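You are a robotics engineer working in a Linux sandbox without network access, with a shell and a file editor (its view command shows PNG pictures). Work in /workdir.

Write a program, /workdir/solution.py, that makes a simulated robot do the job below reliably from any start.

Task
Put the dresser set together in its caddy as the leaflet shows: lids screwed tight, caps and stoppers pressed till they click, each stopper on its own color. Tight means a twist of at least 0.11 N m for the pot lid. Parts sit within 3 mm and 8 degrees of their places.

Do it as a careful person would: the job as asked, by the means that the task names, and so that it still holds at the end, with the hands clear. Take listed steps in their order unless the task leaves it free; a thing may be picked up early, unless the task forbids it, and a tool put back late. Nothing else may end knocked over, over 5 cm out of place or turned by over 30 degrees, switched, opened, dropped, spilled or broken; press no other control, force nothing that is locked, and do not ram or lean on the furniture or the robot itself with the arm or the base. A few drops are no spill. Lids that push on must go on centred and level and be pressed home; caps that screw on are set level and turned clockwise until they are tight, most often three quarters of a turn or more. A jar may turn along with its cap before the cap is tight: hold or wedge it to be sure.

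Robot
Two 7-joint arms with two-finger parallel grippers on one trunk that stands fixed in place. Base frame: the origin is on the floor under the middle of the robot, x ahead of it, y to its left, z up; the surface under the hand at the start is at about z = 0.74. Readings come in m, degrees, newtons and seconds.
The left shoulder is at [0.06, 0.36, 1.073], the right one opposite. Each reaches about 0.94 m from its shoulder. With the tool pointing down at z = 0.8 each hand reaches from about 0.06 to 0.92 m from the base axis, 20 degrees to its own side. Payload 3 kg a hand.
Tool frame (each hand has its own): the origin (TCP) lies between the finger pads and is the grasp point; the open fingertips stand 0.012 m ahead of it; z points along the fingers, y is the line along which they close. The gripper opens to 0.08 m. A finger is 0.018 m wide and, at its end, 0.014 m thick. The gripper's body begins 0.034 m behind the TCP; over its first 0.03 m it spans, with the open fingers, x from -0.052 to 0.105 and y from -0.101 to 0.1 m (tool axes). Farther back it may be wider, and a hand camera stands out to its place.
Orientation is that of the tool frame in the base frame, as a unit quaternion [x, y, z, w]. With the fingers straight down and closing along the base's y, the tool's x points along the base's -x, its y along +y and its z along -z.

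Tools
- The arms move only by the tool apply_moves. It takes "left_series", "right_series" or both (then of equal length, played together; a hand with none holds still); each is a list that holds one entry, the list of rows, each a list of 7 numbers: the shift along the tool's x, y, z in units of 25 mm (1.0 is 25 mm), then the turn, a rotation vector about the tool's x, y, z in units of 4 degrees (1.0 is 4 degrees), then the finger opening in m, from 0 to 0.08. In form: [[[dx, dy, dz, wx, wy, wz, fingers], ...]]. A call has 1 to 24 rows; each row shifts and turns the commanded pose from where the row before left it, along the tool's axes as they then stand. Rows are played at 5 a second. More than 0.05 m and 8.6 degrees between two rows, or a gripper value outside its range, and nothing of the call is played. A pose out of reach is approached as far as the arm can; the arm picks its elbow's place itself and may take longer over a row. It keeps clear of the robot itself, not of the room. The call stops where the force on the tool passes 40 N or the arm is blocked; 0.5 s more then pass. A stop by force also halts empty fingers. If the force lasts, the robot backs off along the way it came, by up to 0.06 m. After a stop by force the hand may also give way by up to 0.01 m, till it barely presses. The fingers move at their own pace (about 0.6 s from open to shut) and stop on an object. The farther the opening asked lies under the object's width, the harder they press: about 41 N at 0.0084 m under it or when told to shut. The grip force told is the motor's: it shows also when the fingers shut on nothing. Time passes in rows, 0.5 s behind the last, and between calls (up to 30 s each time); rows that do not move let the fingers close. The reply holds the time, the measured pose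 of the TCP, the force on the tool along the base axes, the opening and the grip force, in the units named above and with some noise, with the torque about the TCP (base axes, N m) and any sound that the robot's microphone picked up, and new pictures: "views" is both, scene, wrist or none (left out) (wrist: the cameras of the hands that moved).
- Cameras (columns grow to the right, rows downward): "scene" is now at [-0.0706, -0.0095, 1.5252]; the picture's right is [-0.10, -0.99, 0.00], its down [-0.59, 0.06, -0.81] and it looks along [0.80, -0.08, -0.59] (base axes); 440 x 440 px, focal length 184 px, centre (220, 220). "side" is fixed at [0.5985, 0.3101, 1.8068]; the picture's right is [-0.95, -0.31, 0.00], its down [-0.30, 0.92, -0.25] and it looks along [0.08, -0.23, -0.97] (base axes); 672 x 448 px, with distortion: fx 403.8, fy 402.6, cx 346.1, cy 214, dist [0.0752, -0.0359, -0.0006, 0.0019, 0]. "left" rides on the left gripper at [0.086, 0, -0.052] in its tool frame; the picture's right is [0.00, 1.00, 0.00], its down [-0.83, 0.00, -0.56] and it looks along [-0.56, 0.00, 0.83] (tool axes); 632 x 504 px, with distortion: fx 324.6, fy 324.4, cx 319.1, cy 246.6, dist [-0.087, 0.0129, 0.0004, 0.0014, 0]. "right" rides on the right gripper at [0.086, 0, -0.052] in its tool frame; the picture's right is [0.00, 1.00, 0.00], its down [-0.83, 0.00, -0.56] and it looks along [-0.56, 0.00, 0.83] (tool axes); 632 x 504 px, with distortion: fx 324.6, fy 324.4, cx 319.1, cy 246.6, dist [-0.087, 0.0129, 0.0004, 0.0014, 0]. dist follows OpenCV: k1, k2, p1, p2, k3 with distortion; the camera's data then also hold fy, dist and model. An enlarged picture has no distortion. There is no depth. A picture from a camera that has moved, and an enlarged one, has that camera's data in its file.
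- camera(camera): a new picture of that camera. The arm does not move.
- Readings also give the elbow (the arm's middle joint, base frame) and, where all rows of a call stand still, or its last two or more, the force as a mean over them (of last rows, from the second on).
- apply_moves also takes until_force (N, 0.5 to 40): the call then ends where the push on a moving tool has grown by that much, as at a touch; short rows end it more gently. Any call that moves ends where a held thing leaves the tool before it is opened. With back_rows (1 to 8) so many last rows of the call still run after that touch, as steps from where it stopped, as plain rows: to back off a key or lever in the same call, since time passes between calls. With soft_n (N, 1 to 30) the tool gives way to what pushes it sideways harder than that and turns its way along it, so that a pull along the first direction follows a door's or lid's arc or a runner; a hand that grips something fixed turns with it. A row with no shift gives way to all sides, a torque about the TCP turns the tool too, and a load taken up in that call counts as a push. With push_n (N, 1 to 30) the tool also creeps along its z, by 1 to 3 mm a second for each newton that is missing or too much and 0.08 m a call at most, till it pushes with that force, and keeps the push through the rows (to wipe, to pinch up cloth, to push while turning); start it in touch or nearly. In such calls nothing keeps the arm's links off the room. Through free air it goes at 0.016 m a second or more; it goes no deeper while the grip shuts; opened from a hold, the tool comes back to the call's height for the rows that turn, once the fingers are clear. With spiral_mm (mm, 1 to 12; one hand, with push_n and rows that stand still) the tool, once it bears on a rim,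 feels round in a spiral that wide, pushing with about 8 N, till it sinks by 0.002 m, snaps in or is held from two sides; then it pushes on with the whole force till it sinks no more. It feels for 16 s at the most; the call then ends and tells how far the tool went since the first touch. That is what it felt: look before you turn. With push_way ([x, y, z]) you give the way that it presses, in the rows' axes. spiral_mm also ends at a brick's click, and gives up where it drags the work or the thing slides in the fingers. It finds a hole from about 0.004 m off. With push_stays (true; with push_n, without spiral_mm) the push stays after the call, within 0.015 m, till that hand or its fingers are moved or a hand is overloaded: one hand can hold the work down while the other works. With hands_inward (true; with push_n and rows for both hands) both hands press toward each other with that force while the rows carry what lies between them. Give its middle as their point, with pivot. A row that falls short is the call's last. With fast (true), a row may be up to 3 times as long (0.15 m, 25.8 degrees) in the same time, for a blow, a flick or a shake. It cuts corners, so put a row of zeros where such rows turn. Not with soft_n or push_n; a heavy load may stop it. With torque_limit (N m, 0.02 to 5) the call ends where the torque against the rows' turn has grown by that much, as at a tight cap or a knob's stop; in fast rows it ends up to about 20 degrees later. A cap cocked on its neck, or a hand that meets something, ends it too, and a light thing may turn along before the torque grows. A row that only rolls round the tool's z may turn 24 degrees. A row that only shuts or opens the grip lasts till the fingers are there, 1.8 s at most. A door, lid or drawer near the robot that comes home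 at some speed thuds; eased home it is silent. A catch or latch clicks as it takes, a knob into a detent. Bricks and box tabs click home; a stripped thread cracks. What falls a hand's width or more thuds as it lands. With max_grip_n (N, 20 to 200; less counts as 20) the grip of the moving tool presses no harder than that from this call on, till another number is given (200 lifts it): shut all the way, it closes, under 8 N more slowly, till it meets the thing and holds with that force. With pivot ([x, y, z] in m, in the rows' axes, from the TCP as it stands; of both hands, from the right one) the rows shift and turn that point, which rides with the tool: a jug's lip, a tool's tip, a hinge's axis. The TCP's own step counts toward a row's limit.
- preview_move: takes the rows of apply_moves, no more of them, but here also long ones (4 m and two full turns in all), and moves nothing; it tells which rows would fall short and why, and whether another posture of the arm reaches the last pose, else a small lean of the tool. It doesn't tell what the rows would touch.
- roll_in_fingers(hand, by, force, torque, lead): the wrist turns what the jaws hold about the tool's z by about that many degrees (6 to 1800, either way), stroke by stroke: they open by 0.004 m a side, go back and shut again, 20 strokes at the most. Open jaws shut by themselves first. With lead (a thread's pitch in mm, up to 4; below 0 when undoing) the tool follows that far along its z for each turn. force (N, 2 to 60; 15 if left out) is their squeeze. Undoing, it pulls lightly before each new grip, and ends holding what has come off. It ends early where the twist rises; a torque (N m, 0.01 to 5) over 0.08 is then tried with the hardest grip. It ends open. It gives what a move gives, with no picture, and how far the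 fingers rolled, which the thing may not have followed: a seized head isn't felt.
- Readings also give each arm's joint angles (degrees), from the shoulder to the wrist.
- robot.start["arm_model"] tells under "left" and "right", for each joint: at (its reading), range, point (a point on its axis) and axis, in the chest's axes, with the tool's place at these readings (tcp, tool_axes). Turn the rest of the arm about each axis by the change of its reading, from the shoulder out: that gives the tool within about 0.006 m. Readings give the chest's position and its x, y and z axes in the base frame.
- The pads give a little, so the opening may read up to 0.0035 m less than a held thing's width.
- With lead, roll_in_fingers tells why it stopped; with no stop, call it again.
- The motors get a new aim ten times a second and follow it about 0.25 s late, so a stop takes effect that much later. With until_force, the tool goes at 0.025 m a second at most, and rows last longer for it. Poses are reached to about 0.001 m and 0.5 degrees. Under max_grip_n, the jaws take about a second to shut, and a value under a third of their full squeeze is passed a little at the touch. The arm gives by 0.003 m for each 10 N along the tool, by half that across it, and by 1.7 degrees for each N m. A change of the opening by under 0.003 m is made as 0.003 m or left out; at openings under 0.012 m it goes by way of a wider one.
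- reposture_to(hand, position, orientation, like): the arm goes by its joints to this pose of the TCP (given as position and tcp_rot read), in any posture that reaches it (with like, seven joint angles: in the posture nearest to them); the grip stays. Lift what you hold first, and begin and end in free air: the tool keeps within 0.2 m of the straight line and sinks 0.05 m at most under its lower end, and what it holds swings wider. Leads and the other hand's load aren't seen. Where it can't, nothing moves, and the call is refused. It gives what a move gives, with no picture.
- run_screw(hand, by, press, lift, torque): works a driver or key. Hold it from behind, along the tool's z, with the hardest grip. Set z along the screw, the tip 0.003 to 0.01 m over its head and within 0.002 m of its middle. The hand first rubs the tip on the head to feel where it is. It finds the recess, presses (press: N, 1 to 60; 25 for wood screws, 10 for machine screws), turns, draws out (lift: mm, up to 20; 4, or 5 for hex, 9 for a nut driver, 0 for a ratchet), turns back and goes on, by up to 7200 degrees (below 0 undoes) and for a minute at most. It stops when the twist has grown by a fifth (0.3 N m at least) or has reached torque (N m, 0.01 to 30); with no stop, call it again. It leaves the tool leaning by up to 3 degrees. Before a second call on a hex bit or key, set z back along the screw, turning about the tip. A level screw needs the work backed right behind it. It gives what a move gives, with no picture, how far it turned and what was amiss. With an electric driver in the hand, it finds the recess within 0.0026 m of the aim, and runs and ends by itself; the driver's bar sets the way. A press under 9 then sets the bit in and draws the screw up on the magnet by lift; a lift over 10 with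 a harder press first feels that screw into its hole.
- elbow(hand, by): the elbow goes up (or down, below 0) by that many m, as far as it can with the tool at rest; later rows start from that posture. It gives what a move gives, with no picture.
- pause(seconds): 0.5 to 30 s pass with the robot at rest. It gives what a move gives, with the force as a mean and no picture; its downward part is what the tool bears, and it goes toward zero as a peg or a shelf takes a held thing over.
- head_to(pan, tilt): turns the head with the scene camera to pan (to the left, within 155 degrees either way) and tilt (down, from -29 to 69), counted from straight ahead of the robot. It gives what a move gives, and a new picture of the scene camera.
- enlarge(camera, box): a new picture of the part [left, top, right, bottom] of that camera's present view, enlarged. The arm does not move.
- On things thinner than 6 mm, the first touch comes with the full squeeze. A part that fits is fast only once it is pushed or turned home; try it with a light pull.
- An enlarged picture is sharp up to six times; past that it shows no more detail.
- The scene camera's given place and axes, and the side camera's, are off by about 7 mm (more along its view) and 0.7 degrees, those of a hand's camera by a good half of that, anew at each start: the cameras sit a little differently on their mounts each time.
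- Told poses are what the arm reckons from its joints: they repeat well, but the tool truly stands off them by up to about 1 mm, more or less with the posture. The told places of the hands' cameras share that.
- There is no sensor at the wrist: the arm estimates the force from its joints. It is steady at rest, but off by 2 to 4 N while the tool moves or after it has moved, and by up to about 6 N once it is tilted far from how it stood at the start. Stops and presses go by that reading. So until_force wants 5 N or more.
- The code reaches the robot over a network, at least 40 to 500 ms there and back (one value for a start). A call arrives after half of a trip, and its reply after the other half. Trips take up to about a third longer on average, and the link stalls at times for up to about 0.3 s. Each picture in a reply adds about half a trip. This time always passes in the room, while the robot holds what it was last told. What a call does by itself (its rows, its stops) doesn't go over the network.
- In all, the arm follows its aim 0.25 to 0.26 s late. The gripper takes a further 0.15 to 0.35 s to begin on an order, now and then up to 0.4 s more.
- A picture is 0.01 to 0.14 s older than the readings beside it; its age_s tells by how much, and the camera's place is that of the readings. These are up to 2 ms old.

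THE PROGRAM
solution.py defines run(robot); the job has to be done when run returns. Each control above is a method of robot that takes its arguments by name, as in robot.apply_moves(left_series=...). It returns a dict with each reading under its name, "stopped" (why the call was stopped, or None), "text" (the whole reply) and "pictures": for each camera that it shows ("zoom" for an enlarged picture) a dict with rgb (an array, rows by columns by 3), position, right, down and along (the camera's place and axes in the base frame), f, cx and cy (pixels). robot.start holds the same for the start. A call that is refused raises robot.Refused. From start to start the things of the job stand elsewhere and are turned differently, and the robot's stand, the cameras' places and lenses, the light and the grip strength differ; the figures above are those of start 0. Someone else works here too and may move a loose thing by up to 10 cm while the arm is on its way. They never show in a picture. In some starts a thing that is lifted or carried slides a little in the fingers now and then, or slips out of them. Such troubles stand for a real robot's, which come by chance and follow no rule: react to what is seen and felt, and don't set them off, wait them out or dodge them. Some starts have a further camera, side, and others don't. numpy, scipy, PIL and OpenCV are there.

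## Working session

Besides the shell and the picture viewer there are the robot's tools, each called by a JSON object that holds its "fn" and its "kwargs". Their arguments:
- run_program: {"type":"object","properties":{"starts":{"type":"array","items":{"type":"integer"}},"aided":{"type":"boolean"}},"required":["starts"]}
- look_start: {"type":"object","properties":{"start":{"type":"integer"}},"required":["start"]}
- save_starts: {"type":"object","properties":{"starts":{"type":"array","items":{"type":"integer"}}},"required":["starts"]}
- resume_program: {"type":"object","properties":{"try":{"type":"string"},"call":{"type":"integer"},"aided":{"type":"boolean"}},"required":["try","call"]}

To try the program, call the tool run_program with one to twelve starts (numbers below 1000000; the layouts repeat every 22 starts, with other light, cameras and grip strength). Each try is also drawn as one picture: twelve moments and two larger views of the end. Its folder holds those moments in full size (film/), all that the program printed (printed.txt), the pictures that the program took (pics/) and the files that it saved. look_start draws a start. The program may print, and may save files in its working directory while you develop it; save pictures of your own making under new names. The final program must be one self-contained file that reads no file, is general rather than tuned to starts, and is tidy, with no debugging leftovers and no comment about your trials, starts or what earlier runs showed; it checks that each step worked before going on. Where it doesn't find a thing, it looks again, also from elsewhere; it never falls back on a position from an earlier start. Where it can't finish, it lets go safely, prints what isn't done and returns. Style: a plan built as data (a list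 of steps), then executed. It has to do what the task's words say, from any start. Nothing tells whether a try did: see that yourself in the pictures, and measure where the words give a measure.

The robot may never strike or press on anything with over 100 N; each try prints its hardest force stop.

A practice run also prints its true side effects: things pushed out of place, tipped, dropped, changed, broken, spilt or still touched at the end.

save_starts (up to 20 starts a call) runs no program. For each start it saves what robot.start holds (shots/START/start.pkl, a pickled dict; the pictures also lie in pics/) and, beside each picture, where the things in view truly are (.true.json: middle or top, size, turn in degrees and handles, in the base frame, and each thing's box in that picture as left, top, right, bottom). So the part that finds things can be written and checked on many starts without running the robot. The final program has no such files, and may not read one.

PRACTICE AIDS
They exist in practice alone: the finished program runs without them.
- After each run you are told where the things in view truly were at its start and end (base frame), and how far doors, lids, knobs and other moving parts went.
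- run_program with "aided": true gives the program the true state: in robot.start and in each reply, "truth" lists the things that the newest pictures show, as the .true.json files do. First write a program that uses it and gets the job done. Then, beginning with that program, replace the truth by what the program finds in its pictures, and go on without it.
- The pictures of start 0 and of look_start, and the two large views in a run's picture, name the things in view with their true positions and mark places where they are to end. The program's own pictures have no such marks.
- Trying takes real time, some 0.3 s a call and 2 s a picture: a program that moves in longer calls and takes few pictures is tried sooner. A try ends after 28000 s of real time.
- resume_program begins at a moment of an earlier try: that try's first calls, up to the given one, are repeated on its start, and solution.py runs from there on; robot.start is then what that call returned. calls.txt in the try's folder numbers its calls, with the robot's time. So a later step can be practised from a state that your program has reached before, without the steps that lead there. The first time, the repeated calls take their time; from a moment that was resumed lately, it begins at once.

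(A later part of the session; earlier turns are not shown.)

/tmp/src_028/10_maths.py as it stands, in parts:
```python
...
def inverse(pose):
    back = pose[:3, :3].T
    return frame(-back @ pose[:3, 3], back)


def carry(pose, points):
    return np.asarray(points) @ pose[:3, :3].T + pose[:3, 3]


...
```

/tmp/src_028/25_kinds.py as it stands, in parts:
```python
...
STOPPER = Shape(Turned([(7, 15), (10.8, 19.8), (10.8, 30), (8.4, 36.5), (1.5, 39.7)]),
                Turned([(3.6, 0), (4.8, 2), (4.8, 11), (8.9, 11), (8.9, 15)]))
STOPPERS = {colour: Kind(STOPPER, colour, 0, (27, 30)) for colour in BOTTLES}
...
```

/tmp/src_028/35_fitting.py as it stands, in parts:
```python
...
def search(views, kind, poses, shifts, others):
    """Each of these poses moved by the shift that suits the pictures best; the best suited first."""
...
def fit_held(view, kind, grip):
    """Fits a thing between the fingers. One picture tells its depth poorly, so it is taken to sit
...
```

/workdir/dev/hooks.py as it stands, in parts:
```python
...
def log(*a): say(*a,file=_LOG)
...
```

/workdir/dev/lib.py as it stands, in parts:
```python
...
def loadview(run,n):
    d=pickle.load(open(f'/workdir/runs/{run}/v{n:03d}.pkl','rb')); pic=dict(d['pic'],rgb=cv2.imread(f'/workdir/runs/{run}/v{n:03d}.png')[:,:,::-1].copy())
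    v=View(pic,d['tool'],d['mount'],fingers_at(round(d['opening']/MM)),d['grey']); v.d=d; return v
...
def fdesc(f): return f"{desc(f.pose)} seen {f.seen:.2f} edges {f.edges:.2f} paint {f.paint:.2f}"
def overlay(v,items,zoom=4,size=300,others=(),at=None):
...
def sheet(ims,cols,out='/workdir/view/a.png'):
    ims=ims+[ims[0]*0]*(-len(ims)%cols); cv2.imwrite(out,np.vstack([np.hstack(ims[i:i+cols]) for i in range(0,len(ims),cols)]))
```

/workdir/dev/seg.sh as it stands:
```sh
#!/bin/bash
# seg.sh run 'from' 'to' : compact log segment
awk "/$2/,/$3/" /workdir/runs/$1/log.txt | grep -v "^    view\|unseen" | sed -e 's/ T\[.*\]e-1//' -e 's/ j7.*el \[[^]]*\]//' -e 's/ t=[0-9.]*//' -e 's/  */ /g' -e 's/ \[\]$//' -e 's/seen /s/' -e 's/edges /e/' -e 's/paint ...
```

```bash
cd /workdir && dev/seg.sh 028_start31 '===== set blue stopper .[12][09]' 'view 83 ' | grep -v "follow caddy\|follow board" | sed -n '7,26p'; echo ...; dev/seg.sh 028_start31 '===== set blue stopper .246' '===== set pink st' | grep -v "follow" | tail -22; grep -n -B3 -A3 "40 N\|overload\|stopped.*force on the tool passed" runs/028_start31/log.txt | cut -c1-260 | head -20;  grep -h "HEIGHT.*stopper" runs/028*/log.txt | awk '{print $4}' | tr -d '(' | awk -F'[,|]' '{printf "%s ", $3} NR%2==0{printf "| "}'
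```

```text
 follow blue stopper d=[0.05 0.06 0. ] -> (640.1,-264.7,745.6|-106.9,0.0) s0.67 e0.80 p0.41
 [203] right (640.8,-264.7,777.9|-16.8,166.2) F[-0.6 0.8 0.7] g30.1/0.1
 [204] right (640.7,-264.6,777.5|-16.9,166.2) F[-0.6 0. 0.4] g21.0/21.5
 [205] right (640.7,-265.0,798.0|-16.9,166.2) F[-0.7 1.4 -2. ] g21.0/21.2
 [206] right (809.1,-14.8,874.5|-146.7,166.3) F[-1.7 0.4 -1.9] g21.0/21.3
 held d=[ 0.05 -0.12 0.01] rot=[ 0.12 0.01 -0.03] -> (809.5,-14.7,842.5|123.2,0.2) s0.77 e0.97 p0.75 
 follow blue bottle d=[0.45 1.23 0. ] -> (811.1,-14.0,748.0|-26.8,0.0) s0.75 e0.96 p0.79
 [207] right (810.5,-14.0,856.4|-146.7,166.3) F[-1.3 0.6 -1.8] g21.0/21.3
 [208] right (810.3,-14.1,856.2|-146.7,166.3) F[-1.2 0.3 -1.8] g21.0/21.6
 held d=[ 0.04 -0.06 0.03] rot=[-0.06 -0.08 0.01] -> (810.7,-13.9,824.2|123.3,0.2) s0.77 e0.92 p0.72 
 follow blue bottle d=[ 0.1 -0.01 0. ] -> (810.9,-14.1,748.4|-26.8,0.0) s0.71 e0.94 p0.78
 [209] right (811.2,-14.0,842.2|-146.7,166.0) F[-2.6 -0.1 3.7] g21.0/21.5
 LOWERED blue stopper d=[ 0.91 0.33 -0.18] F=[-2.6 -0.1 3.7] NO TOUCH
 [210] right (811.0,-14.1,842.2|-146.7,166.0) F[ 0.3 0.1 -2.1] g29.0/0.0
 [211] right (811.1,-14.1,893.2|-146.7,166.1) F[ 0.6 0. -1.5] g29.0/0.0
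 [212] right (811.1,-13.8,894.7|-146.7,166.0) F[ 0.4 0.6 -0.8] g29.0/0.0
 follow blue bottle d=[ 0.03 -0.13 0. ] -> (811.0,-13.8,748.6|-26.8,0.0) s0.64 e0.93 p0.83
 MISHAP [212] v82 the blue stopper isn't seated
 HEIGHT blue stopper (0.6,1.2,59.4|150.0,0.0) s0.67 e0.91 p0.94
 [213] right (811.1,-13.8,894.6|-146.7,166.0) F[ 0.4 0.7 -0.4] g0.0/32.2
...
 held d=[ 2.77 -0.11 -3. ] rot=[-0.05 -0.93 0. ] -> (810.9,-14.9,824.3|123.4,0.9) s0.77 e0.93 p0.88 
 [256] right (814.9,-11.7,849.9|-147.5,167.1) F[-1.3 0.6 -0.5] g21.4/17.6
 [257] right (814.8,-11.8,850.1|-147.5,167.1) F[-1.3 0.7 -0.4] g21.4/17.6
 held d=[ 2.76 -0.09 -2.99] rot=[-0. -1.11 -0.01] -> (811.7,-13.9,823.9|122.6,0.1) s0.77 e0.92 p0.90 
 [258] right (815.1,-11.8,836.5|-147.0,167.0) F[-1.6 1.2 3.7] g21.3/17.3
 LOWERED blue stopper d=[0.64 0.06 0.23] F=[-1.6 1.2 3.7] NO TOUCH
 [259] right (815.0,-11.9,836.4|-147.0,167.2) F[-0.5 1.7 0.3] g29.3/0.0
 [260] right (814.5,-11.7,888.5|-147.0,167.2) F[-0.4 -0.2 -1. ] g29.3/0.1
 [261] right (814.5,-11.7,888.4|-147.0,167.2) F[-1.3 -0.9 -0.7] g29.3/0.0
 HEIGHT blue stopper (0.6,1.2,59.4|149.8,0.0) s0.67 e0.93 p0.95
===== press blue stopper [261]
 [262] right (808.6,-15.3,901.1|18.1,165.8) F[-0.9 0.7 -0.7] g0.0/34.2
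 [263] right (808.1,-15.1,870.5|17.8,166.1) F[-1.4 -0.4 -0.8] g0.0/33.7
 [264] right (808.0,-15.1,870.7|17.8,166.1) F[-1.3 -0.2 -1.3] g0.0/34.0
 [265] right (808.8,-14.1,861.9|18.0,165.8) F[-1. 0.7 -1. ] g0.0/34.0 ['stopped in row 8 (right hand): UF']
 [266] right (809.0,-14.1,861.4|18.0,165.4) F[-1.5 0.3 11.3] g0.0/33.8
 [267] right (810.1,-14.1,861.1|17.9,165.1) F[-2.2 -0.9 18. ] g0.0/33.6
 [268] right (810.2,-14.1,860.2|17.9,164.9) F[-3.5 -2.6 24.2] g0.0/34.3 ['heard: snap']
 [269] right (809.1,-14.5,897.6|17.9,165.7) F[-1. -0.3 0.1] g0.0/34.0
 [270] right (809.1,-14.4,897.7|17.9,165.7) F[-1.2 -0.2 -0.5] g0.0/34.3
 HEIGHT blue stopper (-0.0,-0.1,60.3|-0.0,0.0) s0.82 e0.96 p0.82
===== set pink stopper [270]
39-    view 18 left call 29 t=89.7 tool (716.8,51.4,795.7|-161.7,179.4)
40-      held d=[ 0.36  0.19 -0.36] rot=[ 0.1   0.17 -0.09] -> (717.3,51.5,768.8|17.9,0.5) seen 0.88 edges 0.97 paint 0.56 
41-      follow caddy d=[-0.14  0.27  0.12] -> (779.5,-24.9,740.2|-71.9,0.0) seen 0.39 edges 0.93 paint 0.74
42:    [30] t=93.0 left (717.0,50.5,776.0|-161.8,179.7) F[ 0.4 -0.5  1.8] T[ 0.7  0.2 -1.4]e-1 g43.8/16.9 j7 57.1 el [ 36.    28.78 117.91] ['stopped in row 12 (left hand): the force on the tool passed its limit at 40 N (the readings are from after the stop); 
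43-  LOWERED left pot d=[ 0.71 -0.56  0.82] F=[ 0.4 -0.5  1.8] touch
44-    [31] t=94.5 left (716.9,50.5,776.0|-161.8,179.7) F[-0.1 -0.3  1.3] T[ 0.2 -0.6 -1.6]e-1 g51.8/0.0 j7 57.1 el [ 36.    28.78 117.91] []
45-    [32] t=95.9 left (717.3,50.4,830.5|-161.8,179.7) F[ 0.2 -0.4  0.2] T[ 0.2 -0.5 -1.6]e-1 g51.8/0.1 j7 56.2 el [ 34.92  29.2  121.01] []
62.6 60.9 | 61.4 60.4 | 64.5 61.8 | 60.4 62.5 | 60.9 62.5 | 60.9 64.5 | 64.3 62.1 | 60.9 58.7 | 61.3 60.9 | 63.5 61.0 | 62.3 61.8 | 62.0 60.5 | 64.3 61.6 | 62.6 61.2 | 62.1 60.6 | 62.5 61.1 | 62.7 62.0 | 61.4 60.3 | 63.5 60.8 | 63.4 61.4 | 63.0 61.1 | 61.6 61.2 | 62.7 61.1 | 60.5 58.2 | 63.4 60.5 | 62.5 61.4 | 61.7 60.1 | 61.7 60.3 | 62.6 60.4 | 59.4 59.2 | 59.3 59.4 | 60.3 62.1 | 60.9 62.0 | 60.8 61.8 | 60.7 63.6 | 60.6 
```

```bash
cd /workdir && dev/seg.sh 028_start23 'view 9[01] ' 'view 95 ' | grep -v "follow caddy\|follow board" | head -24; echo; dev/seg.sh 028_start26 '===== set pink stopper .23' 'view 101 ' | grep -v "follow caddy\|follow board" | sed -n '2p;7,50p'
```

```text
 follow pink stopper d=[0.21 0.1 0. ] -> (643.0,-62.2,740.0|-75.0,0.0) s1.00 e0.72 p0.71
 [247] left (643.0,-62.6,770.1|59.8,154.0) F[-0.2 0.9 -1.7] g29.5/0.0
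 [248] left (643.0,-62.5,770.3|59.8,154.1) F[-0.1 0.7 -1.5] g20.9/20.1
 [249] left (643.0,-62.4,790.2|59.8,154.0) F[ 0.8 -1.1 -3.8] g20.9/19.7
 [250] left (847.2,47.2,874.7|-1.0,153.9) F[-1.2 -2.2 -1.1] g20.9/20.1
 held d=[ 0.17 0.08 -0.37] rot=[0.09 0.07 0.04] -> (847.6,47.2,844.8|-135.8,0.4) s0.65 e0.89 p0.49 
 follow pink bottle d=[-0.09 0.26 0. ] -> (849.1,47.9,748.6|-91.2,0.0) s0.75 e0.93 p0.41
 [251] left (848.9,47.9,853.6|-1.6,154.0) F[-0.2 -3.9 -0.7] g20.9/19.8
 [252] left (849.0,47.9,854.0|-1.4,154.0) F[ 0. -4.2 -0.8] g20.9/19.9
 held d=[ 0.45 0.05 -0.62] rot=[0.04 0.14 0.02] -> (849.5,47.9,824.5|-136.2,0.3) s0.65 e0.87 p0.57 
 follow pink bottle d=[ 0.06 -0.08 0. ] -> (848.8,46.7,748.3|-90.4,0.0) s0.64 e0.93 p0.44
 [253] left (849.0,47.1,853.7|-0.6,154.3) F[ 0.1 -2.8 -0.1] g20.9/19.9
 [254] left (848.9,46.8,854.0|-0.6,154.3) F[-0.1 -3. -0.4] g20.9/19.9
 held d=[ 0.43 0.11 -0.6 ] rot=[-0. 0.09 -0. ] -> (849.2,46.7,824.4|-135.4,0.1) s0.65 e0.82 p0.49 
 follow pink bottle d=[ 0.01 -0.1 0. ] -> (848.8,46.9,748.2|-90.9,0.0) s0.65 e0.90 p0.39
 [255] left (847.8,46.6,839.7|-0.9,154.1) F[ 0.8 -1.1 3.8] g20.9/19.7
 LOWERED pink stopper d=[-0.66 -0.48 -0.12] F=[ 0.8 -1.1 3.8] NO TOUCH
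 [256] left (847.8,46.7,839.6|-1.0,154.1) F[-0.5 -1.6 -0.5] g28.8/0.0
 [257] left (848.3,46.3,890.7|-1.0,154.7) F[-0.2 -1.5 -2.7] g28.8/0.0
 [258] left (848.3,46.5,892.1|-1.0,154.6) F[-0.8 -1.6 -2.8] g28.8/0.1
 follow pink bottle d=[-0.12 -0.04 0. ] -> (849.0,46.8,748.3|-91.6,0.0) s0.52 e0.87 p0.59
 MISHAP [258] v94 the pink stopper isn't seated
 HEIGHT pink stopper (0.4,0.1,64.5|-45.0,0.0) s1.00 e0.74 p0.88
 [259] left (848.3,46.6,892.0|-1.0,154.6) F[-1. -1.6 -2.4] g0.0/29.6

 ROUTE pink stopper right cost 3.3 h 33 w 21.6 pick (633.0,-394.2,778.3|-86.6,154.0) place (792.6,48.3,843.0|-5.8,154.0) goal (792.6,48.3,810.2|9.2,0.0) last True 0.1s
 follow pink stopper d=[ 0.09 -0.12 0. ] -> (632.9,-394.5,745.0|-71.6,0.0) s0.84 e0.82 p0.91
 [237] right (632.6,-394.8,778.8|-86.8,154.1) F[-1.4 -0.6 1.3] g30.0/0.1
 [238] right (632.7,-394.7,778.8|-86.8,154.1) F[-1.3 -0.6 1.1] g20.8/18.8
 [239] right (631.6,-394.6,798.3|-86.8,154.1) F[-1.1 0.2 -2.6] g20.4/17.2
 [240] right (792.4,48.9,876.8|-5.6,153.9) F[-1.3 0.4 0.3] g20.4/17.2
 held d=[-3.67 0.09 7.44] rot=[ 0.04 -0.02 0.02] -> (792.2,48.7,834.7|9.5,0.2) s0.67 e0.73 p0.32 SLID
 follow pink bottle d=[-0.43 -0.65 0. ] -> (792.8,47.4,748.3|-110.7,0.0) s0.70 e0.95 p0.43
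 [241] right (793.3,47.0,865.7|-6.1,153.9) F[-1.1 -0.1 1.4] g20.4/17.1
 [242] right (793.4,47.0,866.0|-6.1,153.9) F[-1. -0.1 1.2] g20.4/16.7
 held d=[-2.3 0.09 5.94] rot=[ 0.18 -4.23 0.1 ] -> (792.4,47.0,825.9|9.0,4.1) s0.66 e0.92 p0.32 SLID
 follow pink bottle d=[ 0.18 -0.09 0. ] -> (793.0,47.5,748.3|-110.8,0.0) s0.65 e0.90 p0.45
 [243] right (791.2,47.5,865.7|-5.8,150.0) F[-1.4 -0.7 0.7] g20.4/16.8
 [244] right (791.0,47.8,865.5|-5.8,150.0) F[-1.4 -0.8 0.8] g20.4/17.7
 held d=[1.36 0.18 2.46] rot=[-0.09 -6.9 -0.06] -> (793.2,47.4,830.3|9.5,2.9) s0.62 e0.60 p0.27 SLID
 follow pink bottle d=[-0.31 0.12 0. ] -> (793.0,47.3,748.5|-110.8,0.0) s0.64 e0.89 p0.45
 [245] right (790.6,48.7,852.2|-6.5,148.1) F[-1.2 0.9 1.7] g20.4/17.4 ['stopped in row 10 (right hand): UF']
 LOWERED pink stopper d=[1.04 1.07 6.61] F=[-1.2 0.9 1.7] touch
 [246] right (791.0,48.6,851.5|-6.2,147.6) F[-1.4 0.7 7.8] g20.4/17.0
 [247] right (791.5,48.9,850.6|-6.3,147.3) F[-1.6 -0.1 2.9] g20.4/17.3 ['stopped in row 4 (right hand): UF']
 [248] right (790.7,50.1,848.8|-5.1,147.4) F[-2.7 -4.3 9.5] g20.6/18.6 ['the right tool went since the first touch: [-0.0001, 0.0015, -0.002]']
 [249] right (791.3,50.8,848.7|-6.1,147.7) F[-1.6 -1.7 4.2] g20.6/17.9 ['stopped in row 4 (right hand): UF']
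 MISHAP [249] v96 the pink stopper stuck on its way down
 [250] right (790.1,52.3,903.2|-6.1,147.7) F[-1.3 -0.1 -1.7] g20.6/18.6
===== set pink stopper [250]
 ROUTE pink stopper right cost 0.2 h 35 w 20.6 pick (790.1,52.3,903.2|-6.1,147.7) place (789.0,47.9,845.5|-6.1,147.2) goal (793.0,47.3,810.5|9.2,0.0) last True 0.0s
 [251] right (788.9,47.1,879.1|-6.1,147.2) F[-2. -0.5 0.5] g20.6/18.1
 held d=[-11.31 0.02 22.46] rot=[-0.07 -1.96 -0.04] -> (794.6,46.6,820.4|9.3,4.8) s1.00 e0.47 p0.55 SLID
 MISHAP [251] v97 the pink stopper isn't sbetween the fingers
 [252] right (789.1,47.1,933.9|-6.1,147.3) F[-1.3 -0.8 -1.1] g20.6/18.3
===== set pink stopper [252]
 ROUTE pink stopper right cost 0.2 h 35 w 20.6 pick (789.1,47.1,933.9|-6.1,147.3) place (789.0,47.9,845.5|-6.1,147.2) goal (793.0,47.3,810.5|9.2,0.0) last True 0.0s
 [253] right (788.8,47.6,879.5|-6.1,147.3) F[-1.7 -1.1 0.2] g20.6/18.3
 held d=[-11.61 0.61 22.74] rot=[-0.01 -2.66 -0. ] -> (794.1,46.6,820.4|9.3,4.1) s0.98 e0.49 p0.59 SLID
 MISHAP [253] v98 the pink stopper isn't sbetween the fingers
 [254] right (788.3,47.4,934.1|-6.1,147.3) F[-1.1 0. 0.1] g20.6/18.3
 [255] right (632.7,87.6,805.7|-6.3,147.0) F[-1.8 -0.8 1.2] g20.6/18.5
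 [256] right (632.8,88.3,779.0|-6.2,147.0) F[-2.4 -0.7 1.9] g20.6/18.7 ['stopped in row 12 (right hand): UF']
 [257] right (632.8,88.3,779.0|-6.2,147.0) F[-2.2 -0.7 1.4] g28.6/0.1
 [258] right (632.8,87.7,834.0|-6.2,147.1) F[-1.2 -0.5 -1.3] g28.6/0.1
 [259] right (632.9,87.8,833.9|-6.2,147.0) F[-1.4 -0.3 -1.3] g0.0/38.1
 [260] right (431.0,-427.1,999.4|-157.1,175.8) F[ 0.4 1. -0.9] g0.0/37.7
 [261] right (400.3,-504.2,1002.0|-180.0,179.5) F[-1.4 0.2 -0.9] g0.0/37.6
 [262] left (610.7,88.5,920.1|-180.0,179.8) F[-0.7 -0.2 0.5] g80.0/0.1
 [263] left (703.6,86.8,908.4|-0.1,164.9) F[0.1 0.8 2.4] g80.0/0.1
```

```bash
cd /workdir && sed -n 42p runs/028_start31/log.txt | cut -c120-700; cat > /tmp/v.py <<'E'
exec(open('/workdir/dev/lib.py').read())
ims=[]
for n in (94,95,96,97):
    v=loadview('028_start26',n); nx=loadview('028_start26',n+1)
    st=nx.d['state']['pink stopper'][0]; local=inverse(nx.tool)@st
    if n==94: grip=inverse(v.tool)@v.d['state']['pink stopper'][0]
    f=fit_held(v,STOPPERS['pink'],grip); print(n,fdesc(f))
    ims+= [overlay(v,[],2.4,340,at=carry(v.tool,(0,0,.015))),overlay(v,[(STOPPER,f.pose)],2.4,340,at=carry(v.tool,(0,0,.015)))]
sheet(ims[::2]+ims[1::2],4)
E
python /tmp/v.py
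```

```text
    28.78 117.91] ['stopped in row 12 (left hand): the force on the tool passed its limit at 40 N (the readings are from after the stop); the commanded pose is now the measured one']
94 (792.2,48.7,834.7|9.5,0.2) seen 0.67 edges 0.73 paint 0.32
95 (792.4,47.0,825.8|9.0,4.0) seen 0.66 edges 0.92 paint 0.32
96 (793.2,47.4,830.3|9.5,2.9) seen 0.62 edges 0.60 paint 0.27
97 (778.8,48.0,821.9|9.9,16.8) seen 0.95 edges 0.47 paint 0.52
```

View /workdir/view/a.png

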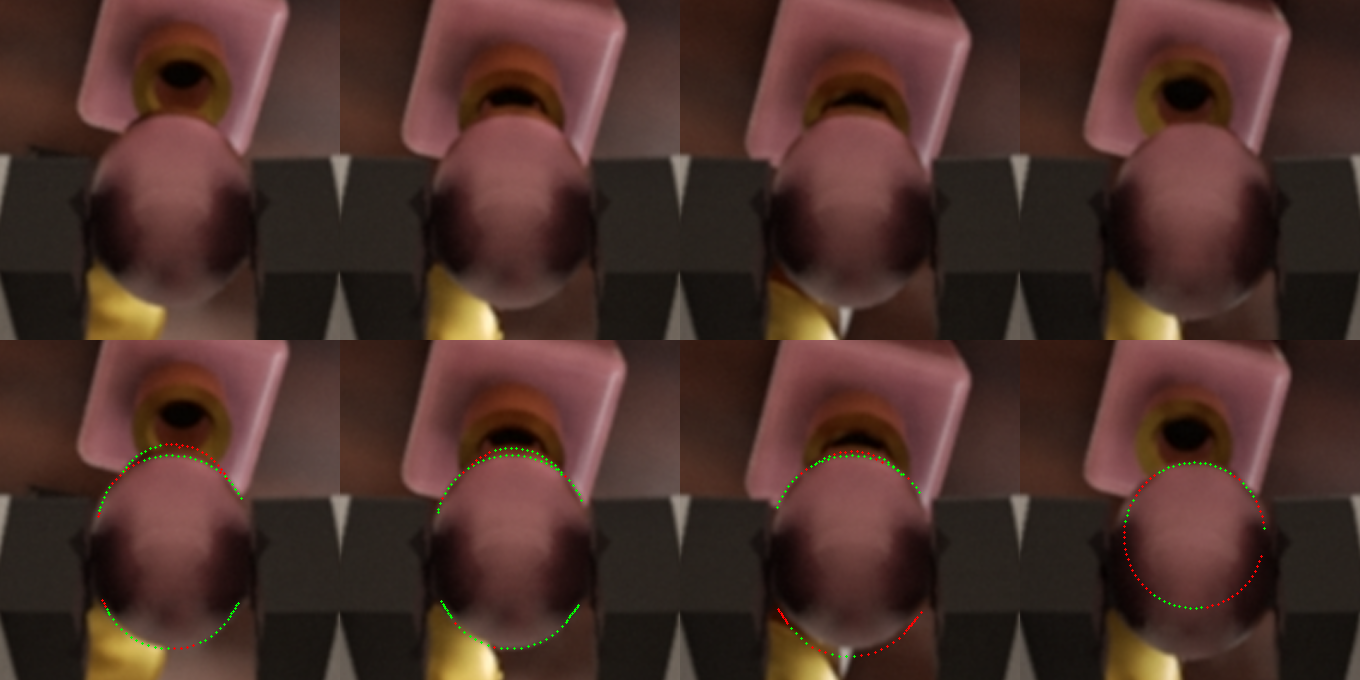

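```bash
cd /workdir && dev/seg.sh 028_start22 '===== screw left lid' '===== set right lid' | grep "rolled\|follow caddy\|EXAM\|=====\|MISHAP" | cut -c1-150; python - <<'E'
import glob,re
for d in sorted(glob.glob('/workdir/runs/016*')+glob.glob('/workdir/runs/02[0-38]*')):
    out=[];cur=None;y0=None;y=None
    for l in open(d+'/log.txt'):
        m=re.search(r'(?:follow|EXAMINE) caddy .*-> \((.*?),(.*?),.*\|(.*?),',l)
        if m: y=float(m.group(3))
        if l.startswith('====='):
            if y0 is not None: out.append(round(y-y0,1)); y0=None
            if 'screw' in l: y0=y
    print(d[-11:],out,end='; ')
E
```

```text
===== screw left lid [99]
 follow caddy d=[ 0.15 0.41 -0.08] -> (761.6,10.4,740.0|-115.0,0.0) s0.74 e0.90 p0.70
 follow caddy d=[-0.05 -0.53 0.25] -> (761.5,9.8,740.3|-115.0,0.0) s0.61 e0.95 p0.58
 [105] left (768.1,108.5,794.9|119.1,179.7) F[-0.1 0. -1.2] g62.6/0.1 ['fingers rolled: 525.0', 'strokes: 6', 'stopped: the twist at the wrist rose to
 [106] left (768.0,108.6,795.0|106.1,179.9) F[-0.9 0.5 -1. ] g63.5/0.1 ['fingers rolled: 9.0', 'strokes: 2', 'stopped: the twist at the wrist rose to 
 [107] left (767.9,108.5,795.1|100.2,179.9) F[ 0.6 1. -0.6] g63.5/0.1 ['fingers rolled: 2.0', 'strokes: 2', 'stopped: the twist at the wrist rose to t
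 follow caddy d=[0. 0. 0.] -> (761.5,9.8,740.3|-115.0,0.0) s0.75 e0.23 p0.53
 MISHAP [109] v48 the caddy isn't where it was
 EXAMINE caddy v49 at (761.5,9.8,740.3|-115.0,0.0) -> (746.5,12.1,739.6|-123.7,0.0) s1.00 e0.77 p0.45 2.4s
===== screw left lid [114]
 follow caddy d=[-0.18 0.01 0.39] -> (746.3,12.1,740.0|-123.8,0.0) s0.64 e0.99 p0.31
 follow caddy d=[ 0.01 -0.27 -0.23] -> (746.3,11.8,739.8|-123.7,0.0) s0.58 e0.97 p0.22
 [120] left (767.5,108.4,793.0|48.0,179.7) F[-0.2 0.5 0.4] g64.2/0.0 ['fingers rolled: 3.0', 'strokes: 2', 'stopped: the twist at the wrist rose to th
 [121] left (767.0,107.8,793.2|37.8,179.7) F[-0.5 -1. -0.1] g64.6/0.0 ['fingers rolled: 2.0', 'strokes: 2', 'stopped: the twist at the wrist rose to t
 [122] left (767.4,108.3,793.2|29.9,179.7) F[-0.7 0.7 -0.4] g63.7/0.0 ['fingers rolled: 1.0', 'strokes: 2', 'stopped: the twist at the wrist rose to t
 follow caddy d=[-8.45 2.23 0.19] -> (737.9,14.0,739.9|-128.9,0.0) s0.71 e0.24 p0.16
===== set right lid [124]
016_start11 [-0.3, -3.3]; 016_start12 [0.1, -0.1]; 016_start13 [-0.2, -0.1]; 016_start14 []; 016_start15 [-0.6, -3.4]; 016_start16 [-2.6, -0.1]; 016_start17 [-0.2, -0.2]; 016_start18 [-0.4, -0.3]; 016_start19 [0.0, 0.0]; 016_start20 [0.1, 0.0]; 016_start21 [0.3, -0.1]; /020_start2 [-1.1, -2.5]; /020_start5 [-0.5, -0.5]; 021_start18 [-0.2, -0.2]; /021_start9 [0.1, -0.1]; 022_start18 [-1.3, 0.0]; /022_start9 [0.1, -0.1]; 023_start10 [-6.5, -0.3]; 023_start13 [-1.9, -0.2]; /023_start6 [0.1, -10.4, -1.9, -2.1, -0.3]; 028_start22 [-8.6, -5.2, -0.1]; 028_start23 [-0.5, 0.1]; 028_start24 [0.0, -0.1]; 028_start25 [-0.3, 0.0]; 028_start26 [-0.5, 0.1]; 028_start27 [-0.3, -0.1]; 028_start28 [0.0, 0.0]; 028_start29 [0.1, -5.8]; 028_start30 [-0.3, -0.3]; 028_start31 [-0.7, -0.1]; 028_start32 [-0.2, 0.0]; 
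```

```bash
cd /workdir; wc -l src/*; cat src/00_head.py src/10_maths.py src/20_shapes.py src/25_kinds.py
```

```text
   18 src/00_head.py
   90 src/10_maths.py
  157 src/20_shapes.py
   63 src/25_kinds.py
  141 src/30_vision.py
  290 src/35_fitting.py
  198 src/40_arms.py
  419 src/50_bench.py
  194 src/60_grasps.py
  162 src/70_handling.py
  129 src/80_job.py
 1861 total
"""Puts the dresser set together in its caddy, in the leaflet's order.

The hand cameras find the parts by colour and measure them by fitting their outlines. The job is
a list of steps (PLAN); each step is carried out, checked, and tried again if the check fails.
"""

import contextlib
import functools
import itertools
import math
import operator
from dataclasses import dataclass, replace

import cv2
import numpy as np
from scipy.optimize import least_squares
from scipy.spatial.transform import Rotation

# ----------------------------------------------------------------- geometry

MM = 0.001
UP = np.array([0.0, 0.0, 1.0])


def unit(v):
    return v / np.maximum(np.linalg.norm(v, axis=-1, keepdims=True), 1e-12)


def dot(a, b):
    return (a * b).sum(-1)


def grid(xs, ys, zs):
    return np.stack(np.meshgrid(xs, ys, zs, indexing="ij"), -1).reshape(-1, 3)


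def frame(position=(0, 0, 0), rotation=None):
    """A 4 x 4 pose."""
    pose = np.eye(4)
    pose[:3, 3] = position
    if rotation is not None:
        pose[:3, :3] = rotation
    return pose


def turn(axis, degrees):
    return Rotation.from_euler(axis, degrees, degrees=True).as_matrix()


def upright(x, y, z, yaw=0.0):
    return frame((x, y, z), turn("z", yaw))


def inverse(pose):
    back = pose[:3, :3].T
    return frame(-back @ pose[:3, 3], back)


def carry(pose, points):
    return np.asarray(points) @ pose[:3, :3].T + pose[:3, 3]


def shifted(pose, by):
    return frame(pose[:3, 3] + by, pose[:3, :3])


def raised(pose, by):
    return shifted(pose, UP * by)


def nudged(pose, step, pivot):
    """The pose shifted by step[:3] and turned by the rotation vector step[3:] about pivot."""
    rot = Rotation.from_rotvec(step[3:]).as_matrix()
    return frame(pivot + step[:3] + rot @ (pose[:3, 3] - pivot), rot @ pose[:3, :3])


def rotation_between(a, b):
    """Rotation vector (base axes, radians) that turns pose a into pose b."""
    return Rotation.from_matrix(b[:3, :3] @ a[:3, :3].T).as_rotvec()


def angle_between(a, b):
    return math.degrees(np.linalg.norm(rotation_between(a, b)))


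def gap_between(a, b):
    return float(np.linalg.norm(a[:3, 3] - b[:3, 3]))


def offset_between(a, b):
    """Horizontal distance."""
    return float(np.linalg.norm(a[:2, 3] - b[:2, 3]))


def yaw_of(pose):
    return math.degrees(math.atan2(pose[1, 0], pose[0, 0]))


def lean_of(pose):
    return math.degrees(math.acos(np.clip(pose[2, 2], -1, 1)))


def is_upright(pose):
    return lean_of(pose) < 5


def wrap(degrees, period=360.0):
    return (degrees + period / 2) % period - period / 2
# ------------------------------------------------------------------- shapes
# Sizes are given in mm, in the thing's own frame: origin under its middle, z up.
# Each solid tells its outline as seen from an eye (points and tangents) and
# the distance of points from its surface (negative inside).


def spaced(length, spacing):
    count = max(2, int(round(length / spacing)))
    return (np.arange(count) + 0.5) / count


def circle(radius, z, spacing, centre=(0.0, 0.0)):
    angle = 2 * np.pi * spaced(max(2 * np.pi * radius, 12 * spacing), spacing)
    out = np.stack([np.cos(angle), np.sin(angle), 0 * angle], 1)
    return out * radius + [centre[0], centre[1], z], np.cross(UP, out)


def line(a, b, spacing):
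    a, b = np.asarray(a, float), np.asarray(b, float)
    points = a + spaced(np.linalg.norm(b - a), spacing)[:, None] * (b - a)
    return points, np.tile(unit(b - a), (len(points), 1))


class Turned:
    """A solid of revolution. profile: (radius, z) from bottom to top; rings: its visible circles."""

    def __init__(self, profile, rings=()):
        self.profile = np.array(profile, float) * MM
        self.rings = np.array(rings, float).reshape(-1, 2) * MM
        (_, low), (_, high) = self.profile[0], self.profile[-1]
        self.loop = np.vstack([[0, low], self.profile, [0, high]])
        wide = self.profile[:, 0].max()
        self.low, self.high = np.array([-wide, -wide, low]), np.array([wide, wide, high])

    def outline(self, eye, spacing):
        pieces = [circle(r, z, spacing) for r, z in self.rings]
        steps = np.diff(self.loop, axis=0)
        normals = unit(np.stack([steps[:, 1], -steps[:, 0]], 1))
        away, bearing = math.hypot(eye[0], eye[1]), math.atan2(eye[1], eye[0])
        for k, (r, z) in enumerate(self.profile):
            if len(self.rings) and np.abs(self.rings - (r, z)).sum(1).min() < 1e-6:
                continue
            points, tangents = circle(r, z, spacing)
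            out, view = unit(points * [1, 1, 0]), eye - points
            faces = [nr * np.sum(out * view, 1) + nz * view[:, 2] for nr, nz in normals[k:k + 2]]
            edge = faces[0] * faces[1] < 0
            pieces.append((points[edge], tangents[edge]))
        for (r0, z0), (r1, z1), (nr, nz) in zip(self.profile, self.profile[1:], normals[1:]):
            cosine = (r0 - nz * (eye[2] - z0) / max(nr, 1e-6)) / max(away, 1e-6)
            if nr > 0.05 and abs(cosine) < 1 and z1 - z0 > 1.5 * MM:
                for angle in (bearing + math.acos(cosine), bearing - math.acos(cosine)):
                    c, s = math.cos(angle), math.sin(angle)
                    pieces.append(line((r0 * c, r0 * s, z0), (r1 * c, r1 * s, z1), spacing))
        return pieces

    def distance(self, points):
        flat = np.stack([np.hypot(points[..., 0], points[..., 1]), points[..., 2]], -1)
        nearest = np.full(flat.shape[:-1], np.inf)
        for a, b in zip(self.loop, self.loop[1:]):
            share = np.clip((flat - a) @ (b - a) / max((b - a) @ (b - a), 1e-18), 0, 1)
            nearest = np.minimum(nearest, np.linalg.norm(flat - a - share[..., None] * (b - a), axis=-1))
        wall = np.interp(flat[..., 1], self.profile[:, 1], self.profile[:, 0], left=-1, right=-1)
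        return np.where(flat[..., 0] < wall, -nearest, nearest)

    def skin(self, spacing):
        loop = np.vstack([line((*a, 0), (*b, 0), spacing)[0][:, :2] for a, b in zip(self.loop, self.loop[1:])])
        return np.vstack([circle(r, z, spacing)[0] for r, z in np.vstack([loop, self.profile])])


class Block:
    """A box between two corners, its edges rounded; holes: (x, y, width, depth) or (x, y, diameter) in its top."""

    def __init__(self, low, high, rounding=0.0, holes=(), drawn=True):
        self.low, self.high = np.array(low, float) * MM, np.array(high, float) * MM
        self.middle, self.rounding = (self.low + self.high) / 2, rounding * MM
        self.core = (self.high - self.low) / 2 - self.rounding
        self.holes, self.drawn = [np.array(hole, float) * MM for hole in holes], drawn

    def outline(self, eye, spacing):
        pieces, axes = [], np.eye(3)
        for k, si, sj in itertools.product(range(3), (-1, 1), (-1, 1)) if self.drawn else ():
            ni, nj = si * axes[(k + 1) % 3], sj * axes[(k + 2) % 3]
            mid = self.middle + (ni + nj) * self.core
            view = (eye - mid) * (1 - axes[k])
            sees = (view @ ni > self.rounding, view @ nj > self.rounding)
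            if sees[0] != sees[1] or (all(sees) and not self.rounding):
                side = unit(np.cross(axes[k], view))
                mid = mid + self.rounding * side * np.sign(side @ (ni + nj))
                pieces.append(line(mid - axes[k] * self.core, mid + axes[k] * self.core, spacing))
        for x, y, *size in self.holes:
            if len(size) == 1:
                pieces.append(circle(size[0] / 2, self.high[2], spacing / 2, (x, y)))
                continue
            corners = [(x + i * size[0] / 2, y + j * size[1] / 2, self.high[2])
                       for i, j in ((-1, -1), (1, -1), (1, 1), (-1, 1), (-1, -1))]
            pieces += [line(a, b, spacing / 2) for a, b in zip(corners, corners[1:])]
        return pieces

    def distance(self, points):
        out = np.abs(points - self.middle) - self.core
        return np.linalg.norm(np.maximum(out, 0), axis=-1) + np.minimum(out.max(-1), 0) - self.rounding

    def skin(self, spacing):
        points = grid(*(np.linspace(a, b, 2 + int((b - a) / spacing)) for a, b in zip(self.low, self.high)))
        points = points[(np.isclose(points, self.low) | np.isclose(points, self.high)).any(1)]
        inner = np.clip(points, self.middle - self.core, self.middle + self.core)
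        return inner + self.rounding * unit(points - inner) if self.rounding else points


class Shape:
    """Solids that make up one thing; core is the middle of the first."""

    def __init__(self, *solids):
        self.solids = solids
        self.low = np.min([s.low for s in solids], 0)
        self.high = np.max([s.high for s in solids], 0)
        self.middle, self.height = (self.low + self.high) / 2, self.high[2]
        self.size = float(np.linalg.norm(self.high - self.low))
        self.core = (solids[0].low + solids[0].high) / 2

    def distance(self, points):
        return np.min([s.distance(points) for s in self.solids], 0)

    def skin(self):
        return np.vstack([s.skin(max(5 * MM, self.size / 40)) for s in self.solids])

    def heart(self):
        """Points well inside the first solid, where the thing's colour must show."""
        body = self.solids[0]
        points = self.core + (body.high - body.low) * grid(*[np.linspace(-0.38, 0.38, 5)] * 3)
        return points[body.distance(points) < -1.2 * MM]

    def hides(self, points, eye, margin):
        """Which points (own frame) this shape, grown by margin, hides from the eye."""
        hidden, ray = np.zeros(len(points), bool), eye - points
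        ray = np.where(np.abs(ray) < 1e-9, 1e-9, ray)
        for solid in self.solids:
            ends = np.stack([(solid.low - margin - points) / ray, (solid.high + margin - points) / ray])
            enter, leave = np.maximum(ends.min(0).max(1), 0), np.minimum(ends.max(0).min(1), 1)
            met = np.flatnonzero((enter < leave) & ~hidden)
            if len(met):
                along = enter[met, None] + (leave - enter)[met, None] * spaced(12, 1)
                probes = points[met, None] + along[..., None] * ray[met, None]
                hidden[met] = (solid.distance(probes) < margin).any(1)
        return hidden

    def outline(self, eye, spacing):
        pieces = [piece for s in self.solids for piece in s.outline(eye, spacing)]
        points, tangents = (np.vstack(part) for part in zip(*pieces))
        shown = ~self.hides(points, eye, -0.08 * MM)
        return points[shown], tangents[shown]


def lowest(shape, pose):
    return (shape.skin @ pose[2, :3]).min() + pose[2, 3]
# -------------------------------------------------------------- the set's parts


@dataclass(frozen=True)
class Kind:
    """paint: colour of the shape's first solid; period: the turn that leaves it the same, 0 if round;
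    grips: heights (mm) at which the fingers may take it."""
    shape: Shape
    paint: str
    period: float = 0
    grips: tuple = ()

    @property
    def large(self):
        return self.shape.size > 0.15


def bottle(body):
    return Shape(body, Turned([(9.5, 55.7), (9.5, 71)], rings=[(9.5, 55.7), (9.5, 71)]))


TABLE = 0.74
POCKETS = {"left pot": (-92, -36, 46, 46), "right pot": (92, -36, 46, 46),
           "green": (85, 33, 52, 30), "blue": (0, 33, 43.8), "pink": (-85, 33, 40, 40),
           "left lipstick": (-22, -36, 20.6), "right lipstick": (22, -36, 20.6)}

CADDY = Kind(Shape(Block((-135, -75, 3), (135, 75, 23), holes=POCKETS.values()),
                   Block((-130, 66, 43), (130, 72, 48), 2, drawn=False),
                   Block((-130, 66, 23), (-124, 72, 48), 2, drawn=False),
                   Block((124, 66, 23), (130, 72, 48), 2, drawn=False)), "red wood", 360)
BOARD = Kind(Shape(Block((-90, -55, 0), (90, 55, 16))), "pale wood", 180)
POT = Kind(Shape(Block((-22, -22, 0), (22, 22, 30), 4.1),
                 Turned([(17.4, 30), (17.4, 38.8), (16.2, 40)], rings=[(13, 40)])), "white", 90, (28,))
LID = Kind(Shape(Turned([(21.45, 0), (21.45, 15.2), (17, 16.5), (1, 17)], rings=[(21.45, 15.2), (18, 0)])),
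           "gold", 0, (15, 16.5))
BOTTLES = {"green": Kind(bottle(Block((-25, -14, 0), (25, 14, 55.7), 4.3)), "green", 180, (45, 72)),
           "pink": Kind(bottle(Block((-19, -19, 0), (19, 19, 55.7), 4.3)), "pink", 90, (45, 72)),
           "blue": Kind(bottle(Turned([(19, 0), (20.9, 1.5), (20.9, 47.6), (18.2, 53.7), (9.5, 55.7)])),
                        "blue", 0, (44, 72))}
STOPPER = Shape(Turned([(7, 15), (10.8, 19.8), (10.8, 30), (8.4, 36.5), (1.5, 39.7)]),
                Turned([(3.6, 0), (4.8, 2), (4.8, 11), (8.9, 11), (8.9, 15)]))
STOPPERS = {colour: Kind(STOPPER, colour, 0, (27, 30)) for colour in BOTTLES}
LIPSTICK = Kind(Shape(Turned([(8.45, 0), (9.45, 1), (9.45, 28.1)]),
                      Turned([(7.35, 28.1), (7.35, 42.6), (6.2, 44.7), (5.75, 44.7), (5.75, 52.9), (2, 59)],
                             rings=[(7.35, 28.1), (5.75, 44.7)])), "gold", 0, (29,))
CAP = Kind(Shape(Turned([(10.45, 0), (10.45, 37), (1, 38)], rings=[(10.45, 37)])), "black", 0, (30,))
LEAFLET = Kind(Shape(Block((-210, 0, 0), (210, 6, 304))), "white", 360)
LEAFLET_LEAN = turn("x", -29)

# Where the small parts are handed out on the board (mm).
BOARD_PLACES = {"pink stopper": (50, -30, 5), "green stopper": (0, -30, 5), "blue stopper": (-50, -30, 5),
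                "left lipstick": (-66, 30, 4), "right lipstick": (-22, 30, 4),
                "left cap": (22, 30, 4), "right cap": (66, 30, 4)}

# Log brightness, log red/green and log blue/green against the table: (middle, spread).
PAINTS = {"red wood": ((-0.9, 0.53, -0.28), (0.95, 0.22, 0.2)),
          "pale wood": ((-0.1, 0.15, -0.34), (0.45, 0.11, 0.16)),
          "white": ((0.48, -0.02, -0.01), (0.33, 0.1, 0.1)),
          "black": ((-1.8, 0.1, -0.1), (1.1, 0.35, 0.5)),
          "gold": ((-0.3, 0.21, -1.05), (0.75, 0.18, 0.5)),
          "pink": ((-0.05, 0.35, 0.1), (0.75, 0.24, 0.13)),
          "green": ((-0.3, -0.37, -0.25), (0.85, 0.24, 0.22)),
          "blue": ((-0.2, -0.28, 0.34), (0.8, 0.21, 0.23))}
```

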